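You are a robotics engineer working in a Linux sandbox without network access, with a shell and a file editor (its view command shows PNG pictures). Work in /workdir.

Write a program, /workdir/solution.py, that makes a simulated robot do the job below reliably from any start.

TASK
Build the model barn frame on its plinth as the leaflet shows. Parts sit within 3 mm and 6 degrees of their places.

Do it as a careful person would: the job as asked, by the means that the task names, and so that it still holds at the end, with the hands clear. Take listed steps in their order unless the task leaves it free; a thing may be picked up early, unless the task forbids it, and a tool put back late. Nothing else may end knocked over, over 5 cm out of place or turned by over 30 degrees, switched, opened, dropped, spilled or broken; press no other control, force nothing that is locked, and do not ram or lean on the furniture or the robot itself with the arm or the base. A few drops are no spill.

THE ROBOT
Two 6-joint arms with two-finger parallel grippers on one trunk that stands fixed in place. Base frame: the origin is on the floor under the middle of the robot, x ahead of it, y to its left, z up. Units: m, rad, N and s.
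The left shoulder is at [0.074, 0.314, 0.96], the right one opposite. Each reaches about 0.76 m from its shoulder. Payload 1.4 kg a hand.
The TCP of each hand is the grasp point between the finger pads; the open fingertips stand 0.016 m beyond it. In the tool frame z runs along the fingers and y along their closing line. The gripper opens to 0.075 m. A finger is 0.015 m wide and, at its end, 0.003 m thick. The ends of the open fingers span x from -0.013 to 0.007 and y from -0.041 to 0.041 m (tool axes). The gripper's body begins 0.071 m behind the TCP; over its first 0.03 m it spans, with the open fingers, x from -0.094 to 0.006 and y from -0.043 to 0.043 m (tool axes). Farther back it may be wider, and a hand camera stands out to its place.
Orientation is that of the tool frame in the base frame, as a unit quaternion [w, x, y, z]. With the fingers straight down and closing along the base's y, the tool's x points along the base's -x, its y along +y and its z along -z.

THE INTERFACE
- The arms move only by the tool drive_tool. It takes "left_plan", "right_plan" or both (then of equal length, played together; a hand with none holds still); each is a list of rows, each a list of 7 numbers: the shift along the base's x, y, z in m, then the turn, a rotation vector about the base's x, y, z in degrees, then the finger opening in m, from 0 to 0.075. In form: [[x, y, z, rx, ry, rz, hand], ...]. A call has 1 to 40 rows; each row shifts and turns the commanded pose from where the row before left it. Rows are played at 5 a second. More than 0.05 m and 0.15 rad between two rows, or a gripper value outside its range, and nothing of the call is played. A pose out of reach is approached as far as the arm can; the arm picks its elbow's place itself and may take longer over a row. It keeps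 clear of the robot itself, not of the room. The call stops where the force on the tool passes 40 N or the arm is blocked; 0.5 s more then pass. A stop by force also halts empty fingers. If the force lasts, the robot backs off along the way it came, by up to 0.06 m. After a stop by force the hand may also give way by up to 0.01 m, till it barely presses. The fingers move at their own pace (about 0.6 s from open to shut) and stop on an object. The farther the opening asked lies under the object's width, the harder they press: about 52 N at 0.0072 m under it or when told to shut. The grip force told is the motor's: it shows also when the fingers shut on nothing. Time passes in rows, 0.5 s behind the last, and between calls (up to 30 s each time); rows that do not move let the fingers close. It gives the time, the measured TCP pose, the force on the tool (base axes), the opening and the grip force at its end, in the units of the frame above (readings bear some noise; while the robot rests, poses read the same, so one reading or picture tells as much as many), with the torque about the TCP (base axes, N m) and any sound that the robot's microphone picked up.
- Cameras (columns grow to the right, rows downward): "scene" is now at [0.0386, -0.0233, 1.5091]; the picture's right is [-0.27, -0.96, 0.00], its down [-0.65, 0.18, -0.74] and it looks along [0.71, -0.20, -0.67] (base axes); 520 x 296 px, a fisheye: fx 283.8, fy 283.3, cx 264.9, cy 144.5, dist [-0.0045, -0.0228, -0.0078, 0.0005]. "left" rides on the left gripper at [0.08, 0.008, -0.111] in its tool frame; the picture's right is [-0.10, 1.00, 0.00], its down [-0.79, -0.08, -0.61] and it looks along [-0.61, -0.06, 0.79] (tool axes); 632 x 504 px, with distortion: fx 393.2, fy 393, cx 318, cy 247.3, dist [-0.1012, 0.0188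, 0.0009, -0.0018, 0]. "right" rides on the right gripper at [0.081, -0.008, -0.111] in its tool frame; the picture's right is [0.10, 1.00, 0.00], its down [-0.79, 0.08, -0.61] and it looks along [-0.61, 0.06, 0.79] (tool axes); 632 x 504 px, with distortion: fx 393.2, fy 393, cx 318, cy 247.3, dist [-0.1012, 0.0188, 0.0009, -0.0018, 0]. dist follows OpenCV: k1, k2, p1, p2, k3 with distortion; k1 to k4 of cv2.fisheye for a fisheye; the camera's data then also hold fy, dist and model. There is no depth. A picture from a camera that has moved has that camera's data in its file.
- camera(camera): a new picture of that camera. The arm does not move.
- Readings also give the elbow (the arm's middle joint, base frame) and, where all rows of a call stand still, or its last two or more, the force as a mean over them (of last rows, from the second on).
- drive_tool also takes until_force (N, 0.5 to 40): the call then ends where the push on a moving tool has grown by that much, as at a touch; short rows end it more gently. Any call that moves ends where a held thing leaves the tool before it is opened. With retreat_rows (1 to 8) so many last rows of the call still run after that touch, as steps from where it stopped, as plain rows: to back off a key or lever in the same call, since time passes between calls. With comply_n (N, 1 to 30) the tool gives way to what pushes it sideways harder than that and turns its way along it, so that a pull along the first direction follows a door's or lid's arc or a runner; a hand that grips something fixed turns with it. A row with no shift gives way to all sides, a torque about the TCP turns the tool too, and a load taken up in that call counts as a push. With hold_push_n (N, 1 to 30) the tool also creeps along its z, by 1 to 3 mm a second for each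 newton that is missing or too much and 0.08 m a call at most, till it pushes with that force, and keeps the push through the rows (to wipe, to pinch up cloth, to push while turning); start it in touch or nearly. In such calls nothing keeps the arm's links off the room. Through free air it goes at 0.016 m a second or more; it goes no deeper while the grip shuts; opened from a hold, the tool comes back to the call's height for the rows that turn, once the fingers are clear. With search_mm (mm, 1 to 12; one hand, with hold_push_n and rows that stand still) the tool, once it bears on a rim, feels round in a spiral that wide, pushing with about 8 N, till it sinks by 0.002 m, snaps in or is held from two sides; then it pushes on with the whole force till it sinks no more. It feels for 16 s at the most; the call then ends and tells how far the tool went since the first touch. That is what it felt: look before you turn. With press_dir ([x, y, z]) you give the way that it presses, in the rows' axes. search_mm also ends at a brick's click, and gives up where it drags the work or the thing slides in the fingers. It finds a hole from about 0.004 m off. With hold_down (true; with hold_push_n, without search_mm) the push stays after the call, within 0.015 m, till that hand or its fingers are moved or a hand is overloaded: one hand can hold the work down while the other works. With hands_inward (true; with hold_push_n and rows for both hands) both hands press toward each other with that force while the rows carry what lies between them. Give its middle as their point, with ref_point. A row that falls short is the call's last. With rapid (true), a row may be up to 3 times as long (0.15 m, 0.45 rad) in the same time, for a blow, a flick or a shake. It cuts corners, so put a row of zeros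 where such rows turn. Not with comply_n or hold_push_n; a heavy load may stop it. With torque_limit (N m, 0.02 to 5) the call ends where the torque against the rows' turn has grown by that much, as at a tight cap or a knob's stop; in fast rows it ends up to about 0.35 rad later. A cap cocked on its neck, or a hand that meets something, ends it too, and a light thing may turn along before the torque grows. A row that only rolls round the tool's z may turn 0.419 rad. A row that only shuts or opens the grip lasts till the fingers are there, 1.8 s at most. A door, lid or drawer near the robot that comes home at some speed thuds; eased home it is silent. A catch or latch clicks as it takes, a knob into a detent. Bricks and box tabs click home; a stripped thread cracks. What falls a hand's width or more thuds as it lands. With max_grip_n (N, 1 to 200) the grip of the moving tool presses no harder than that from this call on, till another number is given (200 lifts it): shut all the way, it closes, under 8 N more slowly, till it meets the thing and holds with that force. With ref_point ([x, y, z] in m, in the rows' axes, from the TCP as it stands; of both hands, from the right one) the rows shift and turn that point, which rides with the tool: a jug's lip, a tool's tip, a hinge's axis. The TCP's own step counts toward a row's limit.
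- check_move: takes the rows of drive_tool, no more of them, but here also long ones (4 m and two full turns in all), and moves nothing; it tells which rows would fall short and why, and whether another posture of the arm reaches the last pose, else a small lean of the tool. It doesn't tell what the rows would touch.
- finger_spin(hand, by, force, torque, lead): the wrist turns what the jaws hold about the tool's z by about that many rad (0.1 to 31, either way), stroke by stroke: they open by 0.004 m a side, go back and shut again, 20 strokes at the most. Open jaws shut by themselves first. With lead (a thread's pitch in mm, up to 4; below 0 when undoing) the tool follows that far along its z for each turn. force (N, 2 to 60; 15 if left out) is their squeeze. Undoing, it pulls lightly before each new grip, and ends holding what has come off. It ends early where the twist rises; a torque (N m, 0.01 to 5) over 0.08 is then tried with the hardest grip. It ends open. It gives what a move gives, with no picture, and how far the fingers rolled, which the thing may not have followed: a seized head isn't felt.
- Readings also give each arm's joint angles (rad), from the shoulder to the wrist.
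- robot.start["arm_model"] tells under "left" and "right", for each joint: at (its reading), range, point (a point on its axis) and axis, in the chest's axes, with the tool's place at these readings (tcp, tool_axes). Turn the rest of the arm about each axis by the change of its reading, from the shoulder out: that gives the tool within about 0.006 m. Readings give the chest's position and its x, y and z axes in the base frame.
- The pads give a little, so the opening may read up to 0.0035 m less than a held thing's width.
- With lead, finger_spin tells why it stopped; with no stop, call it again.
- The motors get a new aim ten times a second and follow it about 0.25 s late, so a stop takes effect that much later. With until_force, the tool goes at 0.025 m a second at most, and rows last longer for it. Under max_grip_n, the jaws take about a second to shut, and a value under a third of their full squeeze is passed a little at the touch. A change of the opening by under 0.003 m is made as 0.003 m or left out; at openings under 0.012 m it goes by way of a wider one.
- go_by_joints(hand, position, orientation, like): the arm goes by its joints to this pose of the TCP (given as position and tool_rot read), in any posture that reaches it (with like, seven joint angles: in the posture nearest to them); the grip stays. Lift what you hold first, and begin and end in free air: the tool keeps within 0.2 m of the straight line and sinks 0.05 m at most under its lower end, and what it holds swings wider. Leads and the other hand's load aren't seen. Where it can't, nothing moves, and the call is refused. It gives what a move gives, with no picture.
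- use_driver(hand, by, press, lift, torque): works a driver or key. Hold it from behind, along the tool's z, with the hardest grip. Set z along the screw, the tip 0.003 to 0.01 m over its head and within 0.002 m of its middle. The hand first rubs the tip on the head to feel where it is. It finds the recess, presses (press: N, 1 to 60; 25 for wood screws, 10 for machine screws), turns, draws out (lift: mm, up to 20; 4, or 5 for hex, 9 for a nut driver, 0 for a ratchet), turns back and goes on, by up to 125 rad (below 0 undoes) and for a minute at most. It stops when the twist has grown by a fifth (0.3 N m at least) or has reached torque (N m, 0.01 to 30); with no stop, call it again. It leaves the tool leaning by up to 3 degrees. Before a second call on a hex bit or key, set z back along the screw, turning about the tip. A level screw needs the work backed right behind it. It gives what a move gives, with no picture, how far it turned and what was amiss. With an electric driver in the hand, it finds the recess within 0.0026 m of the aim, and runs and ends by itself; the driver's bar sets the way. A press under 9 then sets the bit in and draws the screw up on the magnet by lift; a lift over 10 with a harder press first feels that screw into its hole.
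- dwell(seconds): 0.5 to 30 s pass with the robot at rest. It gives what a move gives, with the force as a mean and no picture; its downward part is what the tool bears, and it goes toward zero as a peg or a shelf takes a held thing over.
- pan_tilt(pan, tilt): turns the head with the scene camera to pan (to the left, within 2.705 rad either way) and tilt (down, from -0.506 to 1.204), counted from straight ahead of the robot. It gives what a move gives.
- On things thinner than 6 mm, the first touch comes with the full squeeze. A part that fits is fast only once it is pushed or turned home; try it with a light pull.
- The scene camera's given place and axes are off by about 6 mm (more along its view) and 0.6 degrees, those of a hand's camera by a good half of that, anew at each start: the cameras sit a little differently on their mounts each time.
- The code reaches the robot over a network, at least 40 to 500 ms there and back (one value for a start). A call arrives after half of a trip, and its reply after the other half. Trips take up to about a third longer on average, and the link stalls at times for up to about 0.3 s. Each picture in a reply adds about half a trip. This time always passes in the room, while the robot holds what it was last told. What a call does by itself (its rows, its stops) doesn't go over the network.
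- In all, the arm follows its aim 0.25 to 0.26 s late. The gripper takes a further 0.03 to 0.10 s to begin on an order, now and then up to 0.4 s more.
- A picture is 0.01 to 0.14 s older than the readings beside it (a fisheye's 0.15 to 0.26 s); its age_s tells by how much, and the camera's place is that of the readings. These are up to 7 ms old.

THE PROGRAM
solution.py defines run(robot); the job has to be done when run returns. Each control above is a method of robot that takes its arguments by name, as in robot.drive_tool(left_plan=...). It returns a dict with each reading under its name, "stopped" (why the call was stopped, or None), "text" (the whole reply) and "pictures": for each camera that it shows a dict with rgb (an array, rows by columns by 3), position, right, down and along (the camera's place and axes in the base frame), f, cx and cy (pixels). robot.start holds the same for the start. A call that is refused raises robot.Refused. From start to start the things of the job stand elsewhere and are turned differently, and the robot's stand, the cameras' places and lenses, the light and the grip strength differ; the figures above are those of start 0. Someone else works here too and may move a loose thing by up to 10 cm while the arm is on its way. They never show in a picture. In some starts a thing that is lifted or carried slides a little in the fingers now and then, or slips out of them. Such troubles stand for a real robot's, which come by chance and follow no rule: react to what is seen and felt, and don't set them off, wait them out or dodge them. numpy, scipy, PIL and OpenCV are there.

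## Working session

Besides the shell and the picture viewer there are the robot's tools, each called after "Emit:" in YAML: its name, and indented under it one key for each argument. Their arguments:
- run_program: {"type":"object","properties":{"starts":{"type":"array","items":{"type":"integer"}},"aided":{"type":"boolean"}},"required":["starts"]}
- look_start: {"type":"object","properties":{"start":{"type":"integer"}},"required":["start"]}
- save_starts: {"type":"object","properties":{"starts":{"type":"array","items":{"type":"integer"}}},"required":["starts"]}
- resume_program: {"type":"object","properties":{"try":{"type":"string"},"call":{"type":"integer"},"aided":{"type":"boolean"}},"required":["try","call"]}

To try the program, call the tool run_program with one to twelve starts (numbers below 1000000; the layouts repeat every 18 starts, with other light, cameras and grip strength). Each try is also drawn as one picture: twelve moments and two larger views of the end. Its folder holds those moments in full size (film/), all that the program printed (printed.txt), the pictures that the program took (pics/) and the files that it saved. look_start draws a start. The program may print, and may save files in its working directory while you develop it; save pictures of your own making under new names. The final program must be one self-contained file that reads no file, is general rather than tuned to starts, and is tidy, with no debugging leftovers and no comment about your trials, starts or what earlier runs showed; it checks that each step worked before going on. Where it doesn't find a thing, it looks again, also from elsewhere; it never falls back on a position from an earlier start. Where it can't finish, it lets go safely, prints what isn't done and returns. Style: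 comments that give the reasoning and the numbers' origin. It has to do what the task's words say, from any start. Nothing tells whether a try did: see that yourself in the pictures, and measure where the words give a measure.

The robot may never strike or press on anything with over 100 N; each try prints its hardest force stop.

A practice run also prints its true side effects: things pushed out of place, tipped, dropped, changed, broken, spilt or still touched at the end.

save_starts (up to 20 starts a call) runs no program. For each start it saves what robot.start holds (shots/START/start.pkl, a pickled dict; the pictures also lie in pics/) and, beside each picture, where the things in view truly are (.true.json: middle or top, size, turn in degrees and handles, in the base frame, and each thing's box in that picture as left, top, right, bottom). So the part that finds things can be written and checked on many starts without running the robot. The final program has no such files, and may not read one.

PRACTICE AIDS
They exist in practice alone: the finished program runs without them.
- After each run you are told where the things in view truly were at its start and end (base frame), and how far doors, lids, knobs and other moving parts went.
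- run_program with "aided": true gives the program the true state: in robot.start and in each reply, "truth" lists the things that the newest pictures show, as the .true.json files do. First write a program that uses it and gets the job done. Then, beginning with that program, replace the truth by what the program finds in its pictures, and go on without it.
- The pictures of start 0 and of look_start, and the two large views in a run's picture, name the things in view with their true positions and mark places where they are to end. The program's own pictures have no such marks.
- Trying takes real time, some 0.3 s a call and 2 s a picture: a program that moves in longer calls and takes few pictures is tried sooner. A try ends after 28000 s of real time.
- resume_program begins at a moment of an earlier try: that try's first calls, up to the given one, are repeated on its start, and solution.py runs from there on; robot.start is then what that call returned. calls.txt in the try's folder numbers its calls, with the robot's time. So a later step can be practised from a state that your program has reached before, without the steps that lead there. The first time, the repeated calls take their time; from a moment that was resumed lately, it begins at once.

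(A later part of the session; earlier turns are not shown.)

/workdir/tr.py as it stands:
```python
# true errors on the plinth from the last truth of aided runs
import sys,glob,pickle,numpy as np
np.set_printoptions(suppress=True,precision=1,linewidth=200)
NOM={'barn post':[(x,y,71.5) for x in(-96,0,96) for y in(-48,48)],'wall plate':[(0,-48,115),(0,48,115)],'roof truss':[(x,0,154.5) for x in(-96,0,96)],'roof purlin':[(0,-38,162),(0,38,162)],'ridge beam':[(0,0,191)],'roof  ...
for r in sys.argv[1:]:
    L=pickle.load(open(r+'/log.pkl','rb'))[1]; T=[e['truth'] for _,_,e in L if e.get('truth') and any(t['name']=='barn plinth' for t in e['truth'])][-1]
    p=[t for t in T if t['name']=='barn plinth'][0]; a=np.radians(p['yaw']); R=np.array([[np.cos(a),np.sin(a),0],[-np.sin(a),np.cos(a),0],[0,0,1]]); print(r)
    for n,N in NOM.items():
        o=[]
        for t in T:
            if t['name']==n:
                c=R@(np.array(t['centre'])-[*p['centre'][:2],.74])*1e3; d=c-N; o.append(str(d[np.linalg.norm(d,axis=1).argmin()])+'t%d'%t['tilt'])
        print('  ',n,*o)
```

Emit:
run_program:
  starts: [401,402,403,404,405,406]
  aided: true

```text
start 401: the program ran to its end; ended at 1375 s after 611 calls; force stops 0; side effects: none; picture: runs/026_start401/film.png
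truly, at the start (base frame, m): barn plinth middle [0.508, 0.025, 0.755], turned 147.0 degrees; barn post middle [0.378, 0.315, 0.805], turned -90.0 degrees; barn post middle [0.378, 0.26, 0.805], turned -90.0 degrees; barn post middle [0.378, 0.205, 0.805], turned -90.0 degrees; barn post middle [0.426, 0.315, 0.805], turned -90.0 degrees; barn post middle [0.426, 0.26, 0.805], turned -90.0 degrees; barn post middle [0.426, 0.205, 0.805], turned -90.0 degrees; wall plate middle [0.49, -0.164, 0.762], turned 0.0 degrees; wall plate middle [0.49, -0.208, 0.762], turned 0.0 degrees; roof truss middle [0.49, 0.26, 0.782], turned -90.0 degrees; roof truss middle [0.545, 0.26, 0.782], turned -90.0 degrees; roof truss middle [0.6, 0.26, 0.782], turned -90.0 degrees; roof purlin middle [0.49, -0.25, 0.765], turned 0.0 degrees; roof purlin middle [0.49, -0.29, 0.765], turned 0.0 degrees; ridge beam middle [0.49, -0.331, 0.768], turned 0.0 degrees; roof lantern middle [0.372, -0.436, 0.754], turned 149.0 degrees
truly, at the end (base frame, m): barn plinth middle [0.396, 0.022, 0.755], turned 88.0 degrees; barn post middle [0.444, 0.02, 0.811], turned -93.0 degrees; barn post middle [0.439, -0.076, 0.811], turned -93.0 degrees; barn post middle [0.352, 0.12, 0.811], turned -93.0 degrees; barn post middle [0.343, -0.072, 0.811], turned -93.0 degrees; barn post middle [0.448, 0.116, 0.811], turned -93.0 degrees; barn post middle [0.348, 0.024, 0.811], turned -93.0 degrees; wall plate middle [0.347, 0.024, 0.855], turned 88.0 degrees; wall plate middle [0.444, 0.02, 0.855], turned 87.0 degrees; roof truss middle [0.4, 0.118, 0.894], turned 177.0 degrees; roof truss middle [0.392, -0.074, 0.894], turned 177.0 degrees; roof truss middle [0.396, 0.023, 0.894], turned 178.0 degrees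; roof purlin middle [0.358, 0.024, 0.902], turned 88.0 degrees; roof purlin middle [0.433, 0.02, 0.902], turned 88.0 degrees; ridge beam middle [0.396, 0.022, 0.931], turned 88.0 degrees; roof lantern middle [0.396, 0.023, 0.957], turned -92.0 degrees
!DROP 117 post 0.33 [397.  125.  855.4]
!at 119 the post has left the fingers
!verified 127 post [397.7 126.5 754. ] yaw -118 up [-0.  0.  1.] (3.4s)
!at 267 the right arm stopped: stopped in row 10 (right hand): the held thing left the tool; the com
!verified 275 plate [ 491.7 -164.2  756.8] yaw -178 up [-0. -0.  1.] (3.5s)
!DROP 310 truss 0.17 [488.4 262.6 915.1]
!SOUND 311 ['heard: thud']
!at 312 the truss has left the fingers
!verified 332 truss [482.5 261.2 759.4] yaw 90 up [0.  1.  0.3] (22.0s)
!at 389 the truss lies otherwise than it seemed
The frame is built.
calls 611 pics 220 legs 21 cpu 150

start 402: the program ran to its end; ended at 1996 s after 845 calls; force stops 0; side effects: none; picture: runs/026_start402/film.png
truly, at the start (base frame, m): barn plinth middle [0.573, -0.041, 0.755], turned -92.0 degrees; barn post middle [0.428, 0.265, 0.805], turned -90.0 degrees; barn post middle [0.428, 0.21, 0.805], turned -90.0 degrees; barn post middle [0.428, 0.155, 0.805], turned -90.0 degrees; barn post middle [0.476, 0.265, 0.805], turned -90.0 degrees; barn post middle [0.476, 0.21, 0.805], turned -90.0 degrees; barn post middle [0.476, 0.155, 0.805], turned -90.0 degrees; wall plate middle [0.54, -0.214, 0.762], turned 0.0 degrees; wall plate middle [0.54, -0.258, 0.762], turned 0.0 degrees; roof truss middle [0.54, 0.21, 0.782], turned -90.0 degrees; roof truss middle [0.595, 0.21, 0.782], turned -90.0 degrees; roof truss middle [0.65, 0.21, 0.782], turned -90.0 degrees; roof purlin middle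 [0.54, -0.3, 0.765], turned 0.0 degrees; roof purlin middle [0.54, -0.34, 0.765], turned 0.0 degrees; ridge beam middle [0.54, -0.381, 0.768], turned 0.0 degrees; roof lantern middle [0.509, -0.49, 0.754], turned 163.0 degrees
truly, at the end (base frame, m): barn plinth middle [0.453, -0.047, 0.755], turned -86.0 degrees; barn post middle [0.412, -0.146, 0.811], turned -176.0 degrees; barn post middle [0.398, 0.046, 0.811], turned -86.0 degrees; barn post middle [0.501, -0.043, 0.811], turned -176.0 degrees; barn post middle [0.494, 0.053, 0.811], turned -86.0 degrees; barn post middle [0.405, -0.05, 0.811], turned -176.0 degrees; wall plate middle [0.405, -0.05, 0.855], turned 94.0 degrees; wall plate middle [0.501, -0.043, 0.855], turned 94.0 degrees; roof truss middle [0.46, -0.143, 0.894], turned -176.0 degrees; roof truss middle [0.453, -0.046, 0.894], turned -176.0 degrees; roof truss middle [0.447, 0.05, 0.894], turned -176.0 degrees; roof purlin middle [0.491, -0.039, 0.902], turned 94.0 degrees; roof purlin middle [0.415, -0.043, 0.902], turned 94.0 degrees; ridge beam middle [0.454, -0.047, 0.931], turned 94.0 degrees; roof lantern middle [0.454, -0.047, 0.957], turned -86.0 degrees; beam board middle [0.54, -0.325, 0.748], turned -90.0 degrees
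!DROP 131 post 0.19 [456.4 123.1 850.8]
!at 133 the post has left the fingers
!verified 141 post [483.8 114.6 760.8] yaw -18 up [ 0.  1. -0.] (3.6s)
!DROP 340 truss 0.15 [539.3 218.6 901.6]
!SOUND 341 ['heard: thud']
!at 342 the truss has left the fingers
!verified 350 truss [538.8 218.  747.3] yaw 90 up [ 0. -0.  1.] (3.4s)
!at 550 the right arm stopped: out of reach
!at 554 the ridge is not where it was
!at 567 the ridge is not where it was
!at 588 the ridge cannot be found
!at 605 the ridge cannot be found
!at 626 the ridge cannot be found
!at 643 the ridge cannot be found
!verified 653 ridge [453.2 -40.7 919. ] yaw 94 up [ 0. -0.  1.] (6.5s)
!at 737 the ridge does not go home
The frame is built.
calls 845 pics 315 legs 24 cpu 279

start 403: the program ran to its end; ended at 1480 s after 661 calls; force stops 0; side effects: none; picture: runs/026_start403/film.png
truly, at the start (base frame, m): barn plinth middle [0.61, 0.012, 0.755], turned -89.0 degrees; barn post middle [0.437, 0.32, 0.805], turned -94.0 degrees; barn post middle [0.433, 0.265, 0.805], turned -94.0 degrees; barn post middle [0.428, 0.211, 0.805], turned -94.0 degrees; barn post middle [0.485, 0.317, 0.805], turned -94.0 degrees; barn post middle [0.481, 0.262, 0.805], turned -94.0 degrees; barn post middle [0.476, 0.207, 0.805], turned -94.0 degrees; wall plate middle [0.547, -0.167, 0.762], turned 1.0 degrees; wall plate middle [0.548, -0.211, 0.762], turned 1.0 degrees; roof truss middle [0.544, 0.257, 0.782], turned -94.0 degrees; roof truss middle [0.599, 0.252, 0.782], turned -94.0 degrees; roof truss middle [0.654, 0.248, 0.782], turned -94.0 degrees; roof purlin middle [0.548, -0.253, 0.765], turned 1.0 degrees; roof purlin middle [0.549, -0.293, 0.765], turned 1.0 degrees; ridge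 beam middle [0.549, -0.334, 0.768], turned 1.0 degrees; roof lantern middle [0.475, -0.438, 0.754], turned 1.0 degrees
truly, at the end (base frame, m): barn plinth middle [0.446, -0.004, 0.755], turned -88.0 degrees; barn post middle [0.494, -0.002, 0.811], turned -88.0 degrees; barn post middle [0.497, -0.098, 0.811], turned -88.0 degrees; barn post middle [0.395, 0.091, 0.811], turned -178.0 degrees; barn post middle [0.491, 0.094, 0.811], turned 92.0 degrees; barn post middle [0.402, -0.101, 0.811], turned -88.0 degrees; barn post middle [0.398, -0.005, 0.811], turned -88.0 degrees; wall plate middle [0.399, -0.005, 0.855], turned 92.0 degrees; wall plate middle [0.495, -0.002, 0.855], turned 92.0 degrees; roof truss middle [0.444, 0.092, 0.894], turned -178.0 degrees; roof truss middle [0.45, -0.1, 0.894], turned -178.0 degrees; roof truss middle [0.447, -0.004, 0.894], turned -178.0 degrees; roof purlin middle [0.409, -0.005, 0.902], turned 92.0 degrees; roof purlin middle [0.485, -0.001, 0.902], turned 92.0 degrees; ridge beam middle [0.447, -0.003, 0.931], turned 92.0 degrees; roof lantern middle [0.447, -0.002, 0.957], turned 92.0 degrees
!DROP 139 post 0.06 [433.2 202.7 841.8]
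!at 180 the pose is out of reach
!DROP 389 truss 0.23 [541.6 249.8 917.4]
!SOUND 390 ['heard: thud']
!at 391 the truss has left the fingers
!at 410 the truss cannot be found
!verified 417 truss [536.2 256.5 759.6] yaw 86 up [-0.   1.   0.3] (3.3s)
!at 475 the truss is not where it was
!verified 486 truss [535.  259.1 763.9] yaw 86 up [0. 1. 0.] (4.7s)
The frame is built.
calls 661 pics 242 legs 21 cpu 178

start 404: the program ran to its end; ended at 1266 s after 510 calls; force stops 0; side effects: none; picture: runs/026_start404/film.png
truly, at the start (base frame, m): barn plinth middle [0.474, 0.109, 0.755], turned -81.0 degrees; barn post middle [0.328, 0.408, 0.805], turned -85.0 degrees; barn post middle [0.333, 0.353, 0.805], turned -85.0 degrees; barn post middle [0.337, 0.298, 0.805], turned -85.0 degrees; barn post middle [0.376, 0.412, 0.805], turned -85.0 degrees; barn post middle [0.38, 0.357, 0.805], turned -85.0 degrees; barn post middle [0.385, 0.302, 0.805], turned -85.0 degrees; wall plate middle [0.41, -0.068, 0.762], turned 4.0 degrees; wall plate middle [0.412, -0.112, 0.762], turned 4.0 degrees; roof truss middle [0.444, 0.362, 0.782], turned -85.0 degrees; roof truss middle [0.499, 0.367, 0.782], turned -85.0 degrees; roof truss middle [0.554, 0.372, 0.782], turned -85.0 degrees; roof purlin middle [0.415, -0.154, 0.765], turned 4.0 degrees; roof purlin middle [0.418, -0.194, 0.765], turned 4.0 degrees; ridge beam middle [0.472, -0.257, 0.763], turned -18.0 degrees; roof lantern middle [0.334, -0.292, 0.772], turned -86.0 degrees
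truly, at the end (base frame, m): barn plinth middle [0.335, 0.096, 0.755], turned -89.0 degrees; barn post middle [0.285, 0.191, 0.811], turned -179.0 degrees; barn post middle [0.385, 0.001, 0.811], turned -89.0 degrees; barn post middle [0.383, 0.097, 0.811], turned -89.0 degrees; barn post middle [0.287, 0.095, 0.811], turned 91.0 degrees; barn post middle [0.289, -0.001, 0.811], turned 91.0 degrees; barn post middle [0.381, 0.193, 0.811], turned -89.0 degrees; wall plate middle [0.287, 0.095, 0.855], turned 91.0 degrees; wall plate middle [0.383, 0.097, 0.855], turned 91.0 degrees; roof truss middle [0.337, 0.0, 0.894], turned -179.0 degrees; roof truss middle [0.335, 0.097, 0.894], turned -179.0 degrees; roof truss middle [0.333, 0.193, 0.894], turned -179.0 degrees; roof purlin middle [0.297, 0.095, 0.902], turned 92.0 degrees; roof purlin middle [0.373, 0.097, 0.902], turned 91.0 degrees; ridge beam middle [0.335, 0.096, 0.931], turned 91.0 degrees; roof lantern middle [0.336, 0.096, 0.957], turned 91.0 degrees
!DROP 106 post 0.52 [384.1 217.6 947.3]
!SOUND 107 ['heard: thud']
!at 108 the post has left the fingers
!verified 120 post [384.9 230.9 745.1] yaw 148 up [-0.4  0.5  0.8] (9.4s)
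!at 193 the post is not where it was
!verified 204 post [403.3 223.5 755.4] yaw 166 up [-0.  1. -0.] (5.3s)
!DROP 289 truss 0.55 [445.2 214.6 926.9]
!SOUND 290 ['heard: thud']
!at 291 the truss has left the fingers
!verified 301 truss [450.6 233.8 745.5] yaw -126 up [-0.1 -0.1  1. ] (5.8s)
The frame is built.
calls 510 pics 184 legs 19 cpu 135

start 405: the program ran to its end; ended at 2514 s after 1039 calls; force stops 0; side effects: none; picture: runs/026_start405/film.png
truly, at the start (base frame, m): barn plinth middle [0.477, 0.015, 0.755], turned -91.0 degrees; barn post middle [0.331, 0.309, 0.805], turned -90.0 degrees; barn post middle [0.331, 0.254, 0.805], turned -90.0 degrees; barn post middle [0.331, 0.199, 0.805], turned -90.0 degrees; barn post middle [0.379, 0.309, 0.805], turned -90.0 degrees; barn post middle [0.379, 0.254, 0.805], turned -90.0 degrees; barn post middle [0.379, 0.199, 0.805], turned -90.0 degrees; wall plate middle [0.44, -0.164, 0.762], turned 0.0 degrees; wall plate middle [0.44, -0.208, 0.762], turned 0.0 degrees; roof truss middle [0.443, 0.254, 0.782], turned -90.0 degrees; roof truss middle [0.498, 0.254, 0.782], turned -90.0 degrees; roof truss middle [0.553, 0.254, 0.782], turned -90.0 degrees; roof purlin middle [0.44, -0.25, 0.765], turned 0.0 degrees; roof purlin middle [0.44, -0.29, 0.765], turned 0.0 degrees; ridge beam middle [0.44, -0.331, 0.768], turned 0.0 degrees; roof lantern middle [0.431, -0.382, 0.772], turned 124.0 degrees
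truly, at the end (base frame, m): barn plinth middle [0.336, 0.022, 0.755], turned -91.0 degrees; barn post middle [0.286, -0.073, 0.811], turned 179.0 degrees; barn post middle [0.382, -0.075, 0.811], turned -91.0 degrees; barn post middle [0.29, 0.119, 0.811], turned 89.0 degrees; barn post middle [0.384, 0.021, 0.811], turned -91.0 degrees; barn post middle [0.386, 0.117, 0.811], turned -91.0 degrees; barn post middle [0.288, 0.023, 0.811], turned -1.0 degrees; wall plate middle [0.288, 0.023, 0.855], turned 89.0 degrees; wall plate middle [0.384, 0.021, 0.855], turned 89.0 degrees; roof truss middle [0.334, -0.075, 0.894], turned 179.0 degrees; roof truss middle [0.336, 0.022, 0.894], turned 179.0 degrees; roof truss middle [0.338, 0.118, 0.894], turned 179.0 degrees; roof purlin middle [0.298, 0.022, 0.902], turned 89.0 degrees; roof purlin middle [0.374, 0.021, 0.902], turned 89.0 degrees; ridge beam middle [0.336, 0.021, 0.931], turned 89.0 degrees; roof lantern middle [0.336, 0.021, 0.957], turned -91.0 degrees
!DROP 106 post 0.51 [374.6 115.  858.9]
!at 111 the post is not where it was
!at 124 the post is not where it was
!verified 135 post [296.  384.1 748.9] yaw -173 up [-0.  1. -0.] (4.4s)
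!at 319 the post does not go home
!at 336 the post is not where it was
!verified 347 post [372.8 470.  746.5] yaw 8 up [-0.  1.  0.] (4.3s)
!at 377 the post is not where it was
!at 468 the post does not go home
!at 480 there is no free path
!at 509 the post is not where it was
!at 567 the left arm stopped: out of reach
!at 633 the left arm stopped: stopped in row 17 (left hand): the arm was blocked (hand on something 
!SOUND 673 ['heard: thud']
!at 676 the post is not where it was
...24
!verified 855 truss [443.9 258.4 747.2] yaw 90 up [-0. -0.  1.] (2.8s)
The frame is built.
calls 1039 pics 392 legs 37 cpu 280

start 406: the program ran to its end; ended at 1438 s after 539 calls; force stops 0; side effects: none; picture: runs/026_start406/film.png
truly, at the start (base frame, m): barn plinth middle [0.592, 0.012, 0.755], turned -105.0 degrees; barn post middle [0.428, 0.315, 0.805], turned -90.0 degrees; barn post middle [0.428, 0.26, 0.805], turned -90.0 degrees; barn post middle [0.428, 0.205, 0.805], turned -90.0 degrees; barn post middle [0.476, 0.315, 0.805], turned -90.0 degrees; barn post middle [0.476, 0.26, 0.805], turned -90.0 degrees; barn post middle [0.476, 0.205, 0.805], turned -90.0 degrees; wall plate middle [0.54, -0.164, 0.762], turned 0.0 degrees; wall plate middle [0.54, -0.208, 0.762], turned 0.0 degrees; roof truss middle [0.54, 0.26, 0.782], turned -90.0 degrees; roof truss middle [0.595, 0.26, 0.782], turned -90.0 degrees; roof truss middle [0.65, 0.26, 0.782], turned -90.0 degrees; roof purlin middle [0.54, -0.25, 0.765], turned 0.0 degrees; roof purlin middle [0.54, -0.29, 0.765], turned 0.0 degrees; ridge beam middle [0.589, -0.352, 0.759], turned 180.0 degrees; roof lantern middle [0.565, -0.398, 0.772], turned -127.0 degrees
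truly, at the end (base frame, m): barn plinth middle [0.445, -0.007, 0.755], turned -90.0 degrees; barn post middle [0.492, -0.103, 0.811], turned -91.0 degrees; barn post middle [0.493, -0.007, 0.811], turned -90.0 degrees; barn post middle [0.397, 0.09, 0.811], turned 90.0 degrees; barn post middle [0.396, -0.102, 0.811], turned -90.0 degrees; barn post middle [0.493, 0.089, 0.811], turned -90.0 degrees; barn post middle [0.397, -0.006, 0.811], turned -90.0 degrees; wall plate middle [0.397, -0.007, 0.855], turned 90.0 degrees; wall plate middle [0.493, -0.007, 0.855], turned 90.0 degrees; roof truss middle [0.446, 0.09, 0.894], turned 0.0 degrees; roof truss middle [0.444, -0.103, 0.894], turned 180.0 degrees; roof truss middle [0.445, -0.007, 0.894], turned 180.0 degrees; roof purlin middle [0.407, -0.007, 0.902], turned 90.0 degrees; roof purlin middle [0.483, -0.007, 0.902], turned 90.0 degrees; ridge beam middle [0.445, -0.007, 0.931], turned -90.0 degrees; roof lantern middle [0.445, -0.007, 0.957], turned -90.0 degrees
!DROP 101 post 0.51 [443.6  50.8 855.5]
!at 103 the post has left the fingers
!verified 111 post [471.1  99.9 765.8] yaw -125 up [ 0.3  0.9 -0.2] (3.7s)
!verified 144 purlin [ 527.6 -262.9  751. ] yaw 0 up [-0.  -0.1  1. ] (1.4s)
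!DROP 289 truss 0.55 [531.7  87.2 924.6]
!at 291 the truss has left the fingers
!verified 299 truss [580.3 181.  756.1] yaw 39 up [ 0.1  1.  -0.1] (4.4s)
The frame is built.
calls 539 pics 195 legs 19 cpu 127
```

```bash
cd /workdir; python tr.py runs/026_start402 2>&1 | tail -20; awk '/LEG purlin/{f=1} f' runs/026_start402/log.txt | cut -c1-230 | head -150
```

```text
runs/026_start402
   barn post [-0.4  0.4 -0.5]t0 [-0.1  0.2 -0.5]t0 [-0.6 -0.4 -0.5]t0 [-0.6  0.2 -0.5]t0 [-0.9 -0.1 -0.5]t0 [-0.4 -0.1 -0.5]t0
   wall plate [-0.4 -0.1 -0. ]t0 [-0.6  0.2 -0. ]t0
   roof truss [ 0.3  0.3 -0.5]t0 [-1.   0.1 -0.5]t0 [-1.2  0.8 -0.5]t0
   roof purlin [-5.3  0.5  0. ]t0 [-6.6  0.4  0. ]t0
   ridge beam [0.1 1.  0. ]t0
   roof lantern [ 0.1  1.  -0.5]t0
LEG purlin right cost 13.1 pitch 30 open 16/16 to [490.4 -39.6 893.3] yaw 94 up [-0.  0.  1.]  (0.1s)
438 r  reach d[-0.7  0.1  0.1] err[ 1.1  3.4 56.8][-0.4  0.3  0.2] purlin:131/0.82 low 
441 r  reach d[-0.2  1.  -0.3] err[-0.1  1.  19.2][ 0.1 -0.3 -0. ] purlin:143/0.85 low 
443 r  reach d[-0.3  0.1 -0.4] err[-0.6 -0.8 -0. ][ 0.  -0.1  0. ] purlin:149/0.74 low 
446 r  pick  d[-0.5  1.4 -0.3] slip[-0.7 -0.3 -1.1][-0.6  0.4 -0. ] purlin:109/0.77 low 
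448 r  put   d[ 0.4 -1.8 -1.1] err[ 2.2 -1.2 42.7][0.  0.2 0.1] slip[-0.  -0.  -0.1][ 0.   0.1 -0. ] purlin:109/0.59 low 
451 r  put   d[0.4 0.1 0.4] err[ 0.2 -0.8 12.7][ 0.1  0.1 -0.1] slip[-0.  -0.  -0.1][0. 0. 0.] purlin:112/0.60 low 
453 rP put   d[0.1 0.3 0.2] err[ 1.  -2.4  2.7][-0.2 -0.   0. ] roof[ 0.2 -1.   0. ] slip[-0.2  0.1 -0.5][-0.   0.5  0.2] purlin:107/0.72 low 
455 rP put   d[ 0.8 -0.1  0.4] err[ 1.  -2.1 -0.3][ 0.5 -2.2 -0. ] roof[ 0.6 -1.1  0.1] slip[0.6 0.2 1.4][ 1.2 -0.2 -0.4] purlin:105/0.81 low 
459 r  put   d[-0.3  0.7 -0.6] err[ 1.  -1.3 12.7][ 0.2 -0.5 -0.4] slip[0.7 0.3 1.3][ 0.8 -0.3 -0. ] purlin:107/0.76 low 
462 r  put   d[ 0.4 -0.4  0.1] err[ 0.4  1.8 14.4][-0.  -0.1  0.1] slip[-0.1 -0.   0.1][ 0.1 -0.  -0.1] purlin:106/0.73 low 
464 rP put   d[ 0.3 -0.4 -0.1] err[ 0.5  2.1 -0.3][ 0.3 -0.6  0.1] roof[ 0.2 -0.3  0. ] slip[-0.1 -0.   0.1][ 0.3 -0.  -0.2] purlin:105/0.79 low 
468 r  put   d[ 1.  -0.6  0.2] err[-0.2  1.3 16.1][-0.  -0.3  0.5] slip[-0.1 -0.   0.1][ 0.1  0.  -0.1] purlin:106/0.72 low 
471 r  put   d[ 0.6 -0.1 -0.5] err[ 0.   0.  14.6][ 0.2 -0.2  0.3] slip[-0.1 -0.   0. ][ 0.1  0.  -0.1] purlin:108/0.73 low 
473 rP put   d[-0.5  0.3  0.2] err[ 0.8  0.2 -0.3][ 0.3 -0.4  0.1] roof[ 0.3 -0.5 -0. ] slip[-0.1 -0.   0.1][ 0.3  0.  -0.2] purlin:106/0.77 low 
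476 r  put   d[-1.4 -0.6 -1.6] SET[ 0.2 -0.7 -0.2][ 0.1 -0.2  0.2] purlin:134/0.81 low 
478 r  inspe d[0.3 0.2 0.7] purlin@-0.3(16) low 
LEG purlin right cost 11.3 pitch 20 open 16/16 to [414.8 -45.  893.3] yaw 94 up [-0.  0.  1.]  (0.0s)
480 r  reach d[-0.   1.4  0.6] err[-1.8 -2.3 57.1][ 0.2  0.1 -0.1] purlin:141/0.83 low 
483 r  reach d[ 0.  -0.1  0.2] err[ 0.6 -1.1 20.4][ 0.  -0.3  0.1] purlin:152/0.84 low 
485 r  reach d[-0.3  0.8  0.6] err[-0.5 -1.2  0.2][-0.  -0.4  0.1] purlin:157/0.84 low 
488 r  pick  d[0.2 1.  0. ] slip[0.1 0.2 0.5][ 0.4 -0.4  0.2] purlin:107/0.81 low 
490 r  put   d[ 0.7 -0.5 -0.4] err[ 1.4  0.6 45.5][ 0.2 -0.   0.4] slip[ 0.  -0.   0.1][ 0.  -0.1 -0. ] purlin:105/0.69 low 
493 r  put   d[ 0.1 -0.   0.2] err[ 1.1  1.4 17.5][ 0.3 -0.1  0.3] slip[ 0. -0. -0.][-0. -0. -0.] purlin:105/0.67 low 
496 r  put   d[ 0.9 -0.1  0.5] err[-0.5 -0.5 15.8][ 0.  -0.1  0.1] slip[-0. -0. -0.][ 0. -0. -0.] purlin:102/0.63 low 
498 rP put   d[-0.3 -0.4 -0.8] err[ 0.4  0.3 -0.5][0.4 0.6 0. ] roof[ 1.7 -0.7  0.1] slip[-0.1 -0.  -0.1][-0.3 -0.  -0. ] purlin:102/0.67 low 
501 r  put   d[ 0.5 -0.2 -0.7] SET[ 0.3 -0.5  0.1][ 0.1 -0.1  0.2] purlin:143/0.81 low 
503 r  inspe d[-0.4 -0.1 -0.3] purlin@0.3(28) purlin@-0.1(6) low 
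LEG ridge right cost 12.3 pitch 30 open 16/16 to [452.7 -42.3 919.3] yaw 94 up [-0.  0.  1.]  (0.0s)
505 r  reach d[0.7 2.5 0.8] err[-0.6 -1.2 55.7][ 0.2  0.5 -0.3] ridge:147/0.82 low 
508 r  reach d[-0.2  0.1  0.6] err[-1.2 -0.6 20.1][-0.1 -0.3 -0.5] ridge:159/0.83 low lant:51/0.22
510 r  reach d[ 0.4 -0.3  0. ] err[-1.8  0.1 -4.9][ 0.2  0.7 -0. ] ridge:164/0.73 low 
514 r  reach d[ 0.1 -0.2  0.5] err[ 1.   1.4 18.7][ 0.3  0.  -0.1] ridge:158/0.84 low 
516 r  reach d[-0.1  0.2 -0. ] err[-0.3  0.2  0.4][-0.   0.1  0.4] ridge:164/0.64 low 
519 r  pick  d[-0.2  0.2  0.4] slip[ 0.3  0.1 -1.3][-0.4  0.3  0.4] ridge:127/0.76 low 
521 r  put   d[ 0.8 -0.5 -0.2] err[ 2.4  2.6 45.7][ 0.  -0.2  0.5] slip[ 0. -0.  0.][ 0.  -0.1 -0. ] ridge:126/0.60 low 
524 r  put   d[-0.   0.2 -0.5] err[-0.3 -0.4 13.5][-0.2 -0.1  0.6] slip[ 0.1 -0.  -0.1][ 0. -0. -0.] ridge:124/0.68 low 
527 r  put   d[-0.1  0.4  0.5] err[ 1.   0.3 15.8][ 0.2 -0.1 -0.1] slip[ 0. -0.  0.][ 0. -0. -0.] ridge:125/0.67 low 
530 r  put   d[ 0.1  0.4 -0.2] err[ 0.3 -1.1 16.2][ 0.  0. -0.] slip[ 0. -0.  0.][ 0. -0. -0.] ridge:124/0.69 low 
533 r  put   d[ 0.8 -1.4 -0.6] err[-0.8  0.5 14.3][-0.1 -0.  -0.1] slip[ 0. -0. -0.][ 0. -0. -0.] ridge:124/0.67 low 
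535 rP put   d[-0.3  0.7  1.3] err[0.7 1.3 0.9][ 0.3 -0.8  0.1] roof[ 0.4 -0.1  0.1] slip[-0.1 -0.   0.4][ 0.4 -0.1 -0.1] ridge:124/0.67 low 
539 r  put   d[-0.4  0.7 -0.4] err[ 0.3  0.4 13.8][ 0.2 -0.   0.2] slip[ 0. -0.  0.][ 0.  0. -0.] ridge:123/0.68 low 
542 r  put   d[-0.4  0.7  0.4] err[ 1.9 -2.1 16.1][0.  0.1 0. ] slip[-0. -0.  0.][ 0.  0. -0.] ridge:127/0.66 low 
545 r  put   d[ 0.7 -0.2  0. ] err[-0.5  0.2 14.5][-0.2 -0.1  0. ] slip[ 0. -0. -0.][ 0.  0. -0.] ridge:126/0.68 low 
547 rP put   d[-0.4  0.7  0.6] err[ 0.2 -0.1  4.3][-1.4 -1.5 -0.1] roof[0.6 0.  0. ] slip[-0.4  0.  -1.2][0.6 2.3 0.1] ridge:127/0.57 low 
549 rP put   d[-0.6  0.9  0.6] err[0.7 1.2 0.3][ 0.3 -1.6  0.2] roof[ 1.4 -1.3  0.4] slip[-0.2 -0.  -0.2][ 0.5  1.1 -0.2] ridge:124/0.69 low 
!at 550 Setback: the right arm stopped: out of reach
LEG ridge right cost 17.4 pitch 30 open -28/16 to [452.6 -42.3 919.3] yaw 94 up [-0.  0.  1.]  (0.0s)
553 r  put   d[ 0.8 -0.8 -1.1] err[ 4.4 -7.9 37.1][-0.4 -0.2 -0.4] slip[ 0.  0. -0.][ 0. -0.  0.] ridge:160/0.08 low ridg:160/0.08
554 r  put   d[ 0. -0.  0.] err[ 4.4 -8.  37.2][-0.4 -0.2 -0.4] slip[-0.  0.  0.][ 0. -0. -0.] ridge:160/0.08 low ridg:160/0.08
!at 554 Setback: the ridge is not where it was
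LEG ridge right cost 10.9 pitch 30 open -28/16 to [ 386.7 -429.   739.3] yaw -89 up [-0. -0.  1.] STOP (0.8s)
558 r  put   d[2.1 2.  0.2] err[ 5.7 -0.2 43.4][-0.1 -0.4 -0.7] slip[ 0.  0. -0.][-0. -0.  0.] ridge:159/0.02 low ridg:159/0.02
561 r  put   d[0.9 1.1 0.9] err[ 1.2  0.5 15.7][-0.1 -0.5  0.2] slip[-0.  0.  0.][-0.  0. -0.] ridge:159/0.03 low ridg:159/0.03
563 rP put   d[0.1 1.6 0.2] err[-1.8  1.7 -5.5][ 0.4  0.3 -0. ] roof[ 0.  -0.4  0. ] slip[ 0.  -0.   0.1][-0.  -0.1 -0. ] ridge:161/0.05 low ridg:161/0.05
566 r  put   d[ 0.3  1.4 -0.6] SET[-1.7  1.7  0. ][-0.1  0.  -0.1] ridge:146/0.01 low ridg:146/0.01
567 r  put   d[ 0. -0.  0.] SET[-1.6  1.7  0. ][-0.1  0.1 -0.2] ridge:147/0.01 low ridg:147/0.01
!at 567 Setback: the ridge is not where it was
570 r  inspe d[-0.  -1.1  0.1] purlin@0.5(0) purlin@-0.0(0) low ridg:213/0.03
572 r  inspe d[0.4 0.5 0.7] purlin@0.5(0) purlin@-0.0(0) low ridg:198/0.04
576 r  inspe d[ 0.1 -0.8  1.1] purlin@0.5(0) purlin@-0.0(0) low 
guess ridge [ 325.2 -437.6  761.3] yaw -79 up [-0.  0. -1.] (0.9s)
adopt ridge False [ 325.2 -437.6  761.3] yaw -79 up [-0.  0. -1.] (0.5s)
578 r  inspe d[ 1.   2.1 -0.5] purlin@0.5(0) purlin@-0.0(0) low 
guess ridge [ 314.  -443.   739.3] yaw -77 up [-0.  0.  1.] (1.4s)
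adopt ridge False [ 314.  -443.   739.3] yaw -77 up [-0.  0.  1.] (0.5s)
580 r  inspe d[1.1 0.5 0.1] purlin@0.5(0) purlin@-0.0(0) low 
guess ridge [ 332.3 -407.5  739.3] yaw -90 up [-0.  0.  1.] (1.7s)
adopt ridge False [ 332.3 -407.5  739.3] yaw -90 up [-0.  0.  1.] (0.5s)
582 r  inspe d[-0.1 -0.1 -0.3] purlin@0.5(0) purlin@-0.0(0) low 
guess ridge [ 276.  -425.4  745.9] yaw 118 up [-0.  1. -0.] (2.1s)
adopt ridge False [ 276.  -425.4  745.9] yaw 118 up [-0.  1. -0.] (0.4s)
584 r  inspe d[2.7 1.1 0.8] purlin@0.5(0) purlin@-0.0(0) low 
guess ridge [ 319.9 -475.6  739.5] yaw -91 up [-0. -0.  1.] (2.7s)
adopt ridge False [ 319.9 -475.6  739.5] yaw -91 up [-0. -0.  1.] (0.5s)
586 r  inspe d[ 0.5  0.8 -0. ] purlin@0.5(24) purlin@0.0(2) low 
guess ridge [ 291.3 -387.   745.3] yaw -100 up [-0.  1.  0.] (3.1s)
adopt ridge False [ 291.3 -387.   745.3] yaw -100 up [-0.  1.  0.] (0.5s)
588 r  inspe d[ 1.2 -0.4  0.3] purlin@0.5(0) purlin@0.0(0) low 
guess ridge [ 279.7 -416.8  739.3] yaw -108 up [-0. -0.  1.] (3.4s)
adopt ridge False [ 279.7 -416.8  739.3] yaw -108 up [-0. -0.  1.] (0.4s)
  x verify the ridge cannot be found
!at 588 Setback: the ridge cannot be found
593 r  inspe d[ 0.3 -0.7  0.6] purlin@0.5(0) purlin@0.0(0) low 
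guess ridge [ 280.3 -416.7  739.5] yaw -77 up [-0. -0.  1.] (0.9s)
adopt ridge False [ 280.3 -416.7  739.5] yaw -77 up [-0. -0.  1.] (0.5s)
595 r  inspe d[0.9 0.7 0.1] purlin@0.5(0) purlin@0.0(0) low 
guess ridge [ 290.2 -410.5  739.3] yaw -78 up [-0.  0.  1.] (1.3s)
adopt ridge False [ 290.2 -410.5  739.3] yaw -78 up [-0.  0.  1.] (0.5s)
597 r  inspe d[1.8 0.4 0.5] purlin@0.5(0) purlin@0.0(0) low 
guess ridge [ 288.8 -427.4  761.4] yaw 100 up [-0.  0. -1.] (1.7s)
adopt ridge False [ 288.8 -427.4  761.4] yaw 100 up [-0.  0. -1.] (0.5s)
599 r  inspe d[-0.1  0.6 -0.4] purlin@0.5(0) purlin@0.0(0) low 
guess ridge [ 283.6 -419.5  739.3] yaw 68 up [0. 0. 1.] (2.2s)
adopt ridge False [ 283.6 -419.5  739.3] yaw 68 up [0. 0. 1.] (0.5s)
601 r  inspe d[0.9 0.7 0.3] purlin@0.5(0) purlin@0.0(7) low 
guess ridge [ 245.9 -389.7  739.3] yaw 32 up [0. 0. 1.] (2.7s)
adopt ridge False [ 245.9 -389.7  739.3] yaw 32 up [0. 0. 1.] (0.5s)
603 r  inspe d[0.9 0.4 0.4] purlin@0.5(0) purlin@0.0(0) low 
guess ridge [ 252.9 -457.4  739.3] yaw 134 up [ 0. -0.  1.] (3.0s)
adopt ridge False [ 252.9 -457.4  739.3] yaw 134 up [ 0. -0.  1.] (0.5s)
605 r  inspe d[ 0.8  0.5 -0.2] purlin@0.5(0) purlin@0.0(0) low 
guess ridge [ 290.  -399.1  739.4] yaw 80 up [-0. -0.  1.] (3.4s)
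adopt ridge False [ 290.  -399.1  739.4] yaw 80 up [-0. -0.  1.] (0.5s)
  x verify the ridge cannot be found
!at 605 Setback: the ridge cannot be found
610 r  inspe d[-0.2  0.   0.2] purlin@0.5(0) purlin@0.0(0) low 
guess ridge [ 316.3 -387.2  739.3] yaw 84 up [0. 0. 1.] (0.9s)
adopt ridge False [ 316.3 -387.2  739.3] yaw 84 up [0. 0. 1.] (0.5s)
612 r  inspe d[0.3 0.1 0.6] purlin@0.5(0) purlin@0.0(0) low 
guess ridge [ 300.2 -406.1  763.1] yaw -74 up [-0.  0. -1.] (1.3s)
adopt ridge False [ 300.2 -406.1  763.1] yaw -74 up [-0.  0. -1.] (0.5s)
614 r  inspe d[-0.1 -1.   0.4] purlin@0.5(0) purlin@0.0(0) low 
guess ridge [ 294.7 -394.6  761.4] yaw 100 up [ 0.  0. -1.] (1.7s)
adopt ridge False [ 294.7 -394.6  761.4] yaw 100 up [ 0.  0. -1.] (0.5s)
618 l  inspe d[1.5 0.5 0.4] purlin@0.5(0) purlin@0.0(0) low 
guess ridge [ 291.3 -400.   739.3] yaw 101 up [ 0. -0.  1.] (2.2s)
adopt ridge False [ 291.3 -400.   739.3] yaw 101 up [ 0. -0.  1.] (0.5s)
622 r  inspe d[1.  0.1 0.6] purlin@0.5(0) purlin@0.0(0) low 
guess ridge [ 281.  -382.2  745.5] yaw 95 up [0. 1. 0.] (2.7s)
adopt ridge False [ 281.  -382.2  745.5] yaw 95 up [0. 1. 0.] (0.5s)
624 r  inspe d[1.2 1.3 0.1] purlin@0.5(0) purlin@0.0(0) low 
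guess ridge [ 279.5 -402.4  739.3] yaw 110 up [ 0. -0.  1.] (3.1s)
adopt ridge False [ 279.5 -402.4  739.3] yaw 110 up [ 0. -0.  1.] (0.5s)
626 r  inspe d[-0.1 -0.3  0.4] purlin@0.6(13) purlin@0.0(16) low 
guess ridge [ 278.4 -399.7  745.3] yaw 96 up [ 0.  1. -0.] (3.4s)
adopt ridge True [ 276.5 -395.5  749. ] yaw 94 up [0.1 1.  0.1] (0.5s)
  x verify the ridge cannot be found
!at 626 Setback: the ridge cannot be found
631 r  inspe d[-0.2 -1.1  0.3] purlin@0.6(0) purlin@0.0(0) vr0 low plin:71/0.37
guess ridge [ 289.2 -400.4  745.3] yaw -118 up [-0.  1.  0.] (0.9s)
adopt ridge False [ 289.2 -400.4  745.3] yaw -118 up [-0.  1.  0.] (0.5s)
633 r  inspe d[ 0.3  0.7 -0.2] purlin@0.6(0) purlin@0.0(0) vr0 low 
guess ridge [ 303.3 -394.8  739.3] yaw 103 up [ 0. -0.  1.] (1.3s)
adopt ridge False [ 303.3 -394.8  739.3] yaw 103 up [ 0. -0.  1.] (0.5s)
635 r  inspe d[ 0.5  1.3 -0.2] purlin@0.6(0) purlin@0.0(0) vr0 low 
guess ridge [ 287.4 -393.3  761.4] yaw -93 up [-0.  0. -1.] (1.7s)
adopt ridge False [ 287.4 -393.3  761.4] yaw -93 up [-0.  0. -1.] (0.5s)
637 r  inspe d[ 0.3  0.5 -0.2] purlin@0.6(0) purlin@0.0(0) vr0 low 
guess ridge [ 279.  -403.8  739.3] yaw -56 up [-0.  0.  1.] (2.2s)
adopt ridge False [ 279.  -403.8  739.3] yaw -56 up [-0.  0.  1.] (0.5s)
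639 r  inspe d[ 0.2 -0.   0.4] purlin@0.6(0) purlin@0.0(0) vr0 low 
guess ridge [ 264.7 -416.1  761.4] yaw -47 up [-0. -0. -1.] (2.6s)
adopt ridge False [ 264.7 -416.1  761.4] yaw -47 up [-0. -0. -1.] (0.5s)
641 r  inspe d[ 0.4  0.5 -0.1] purlin@0.6(0) purlin@0.0(0) vr0 low 
guess ridge [450.1 -44.3 924.6] yaw -84 up [-0. -0.  1.] (3.1s)
adopt ridge False [450.1 -44.3 924.6] yaw -84 up [-0. -0.  1.] (0.5s)
643 r  inspe d[ 0.  -0.3 -0.2] purlin@0.7(26) purlin@0.1(12) vr0 low purl:298/0.16
guess ridge [443.9 -41.5 930.9] yaw 92 up [-0.1  1.   0. ] (3.3s)
adopt ridge True [452.9 -41.7 941.3] yaw 95 up [ 0.  0. -1.] (0.6s)
```

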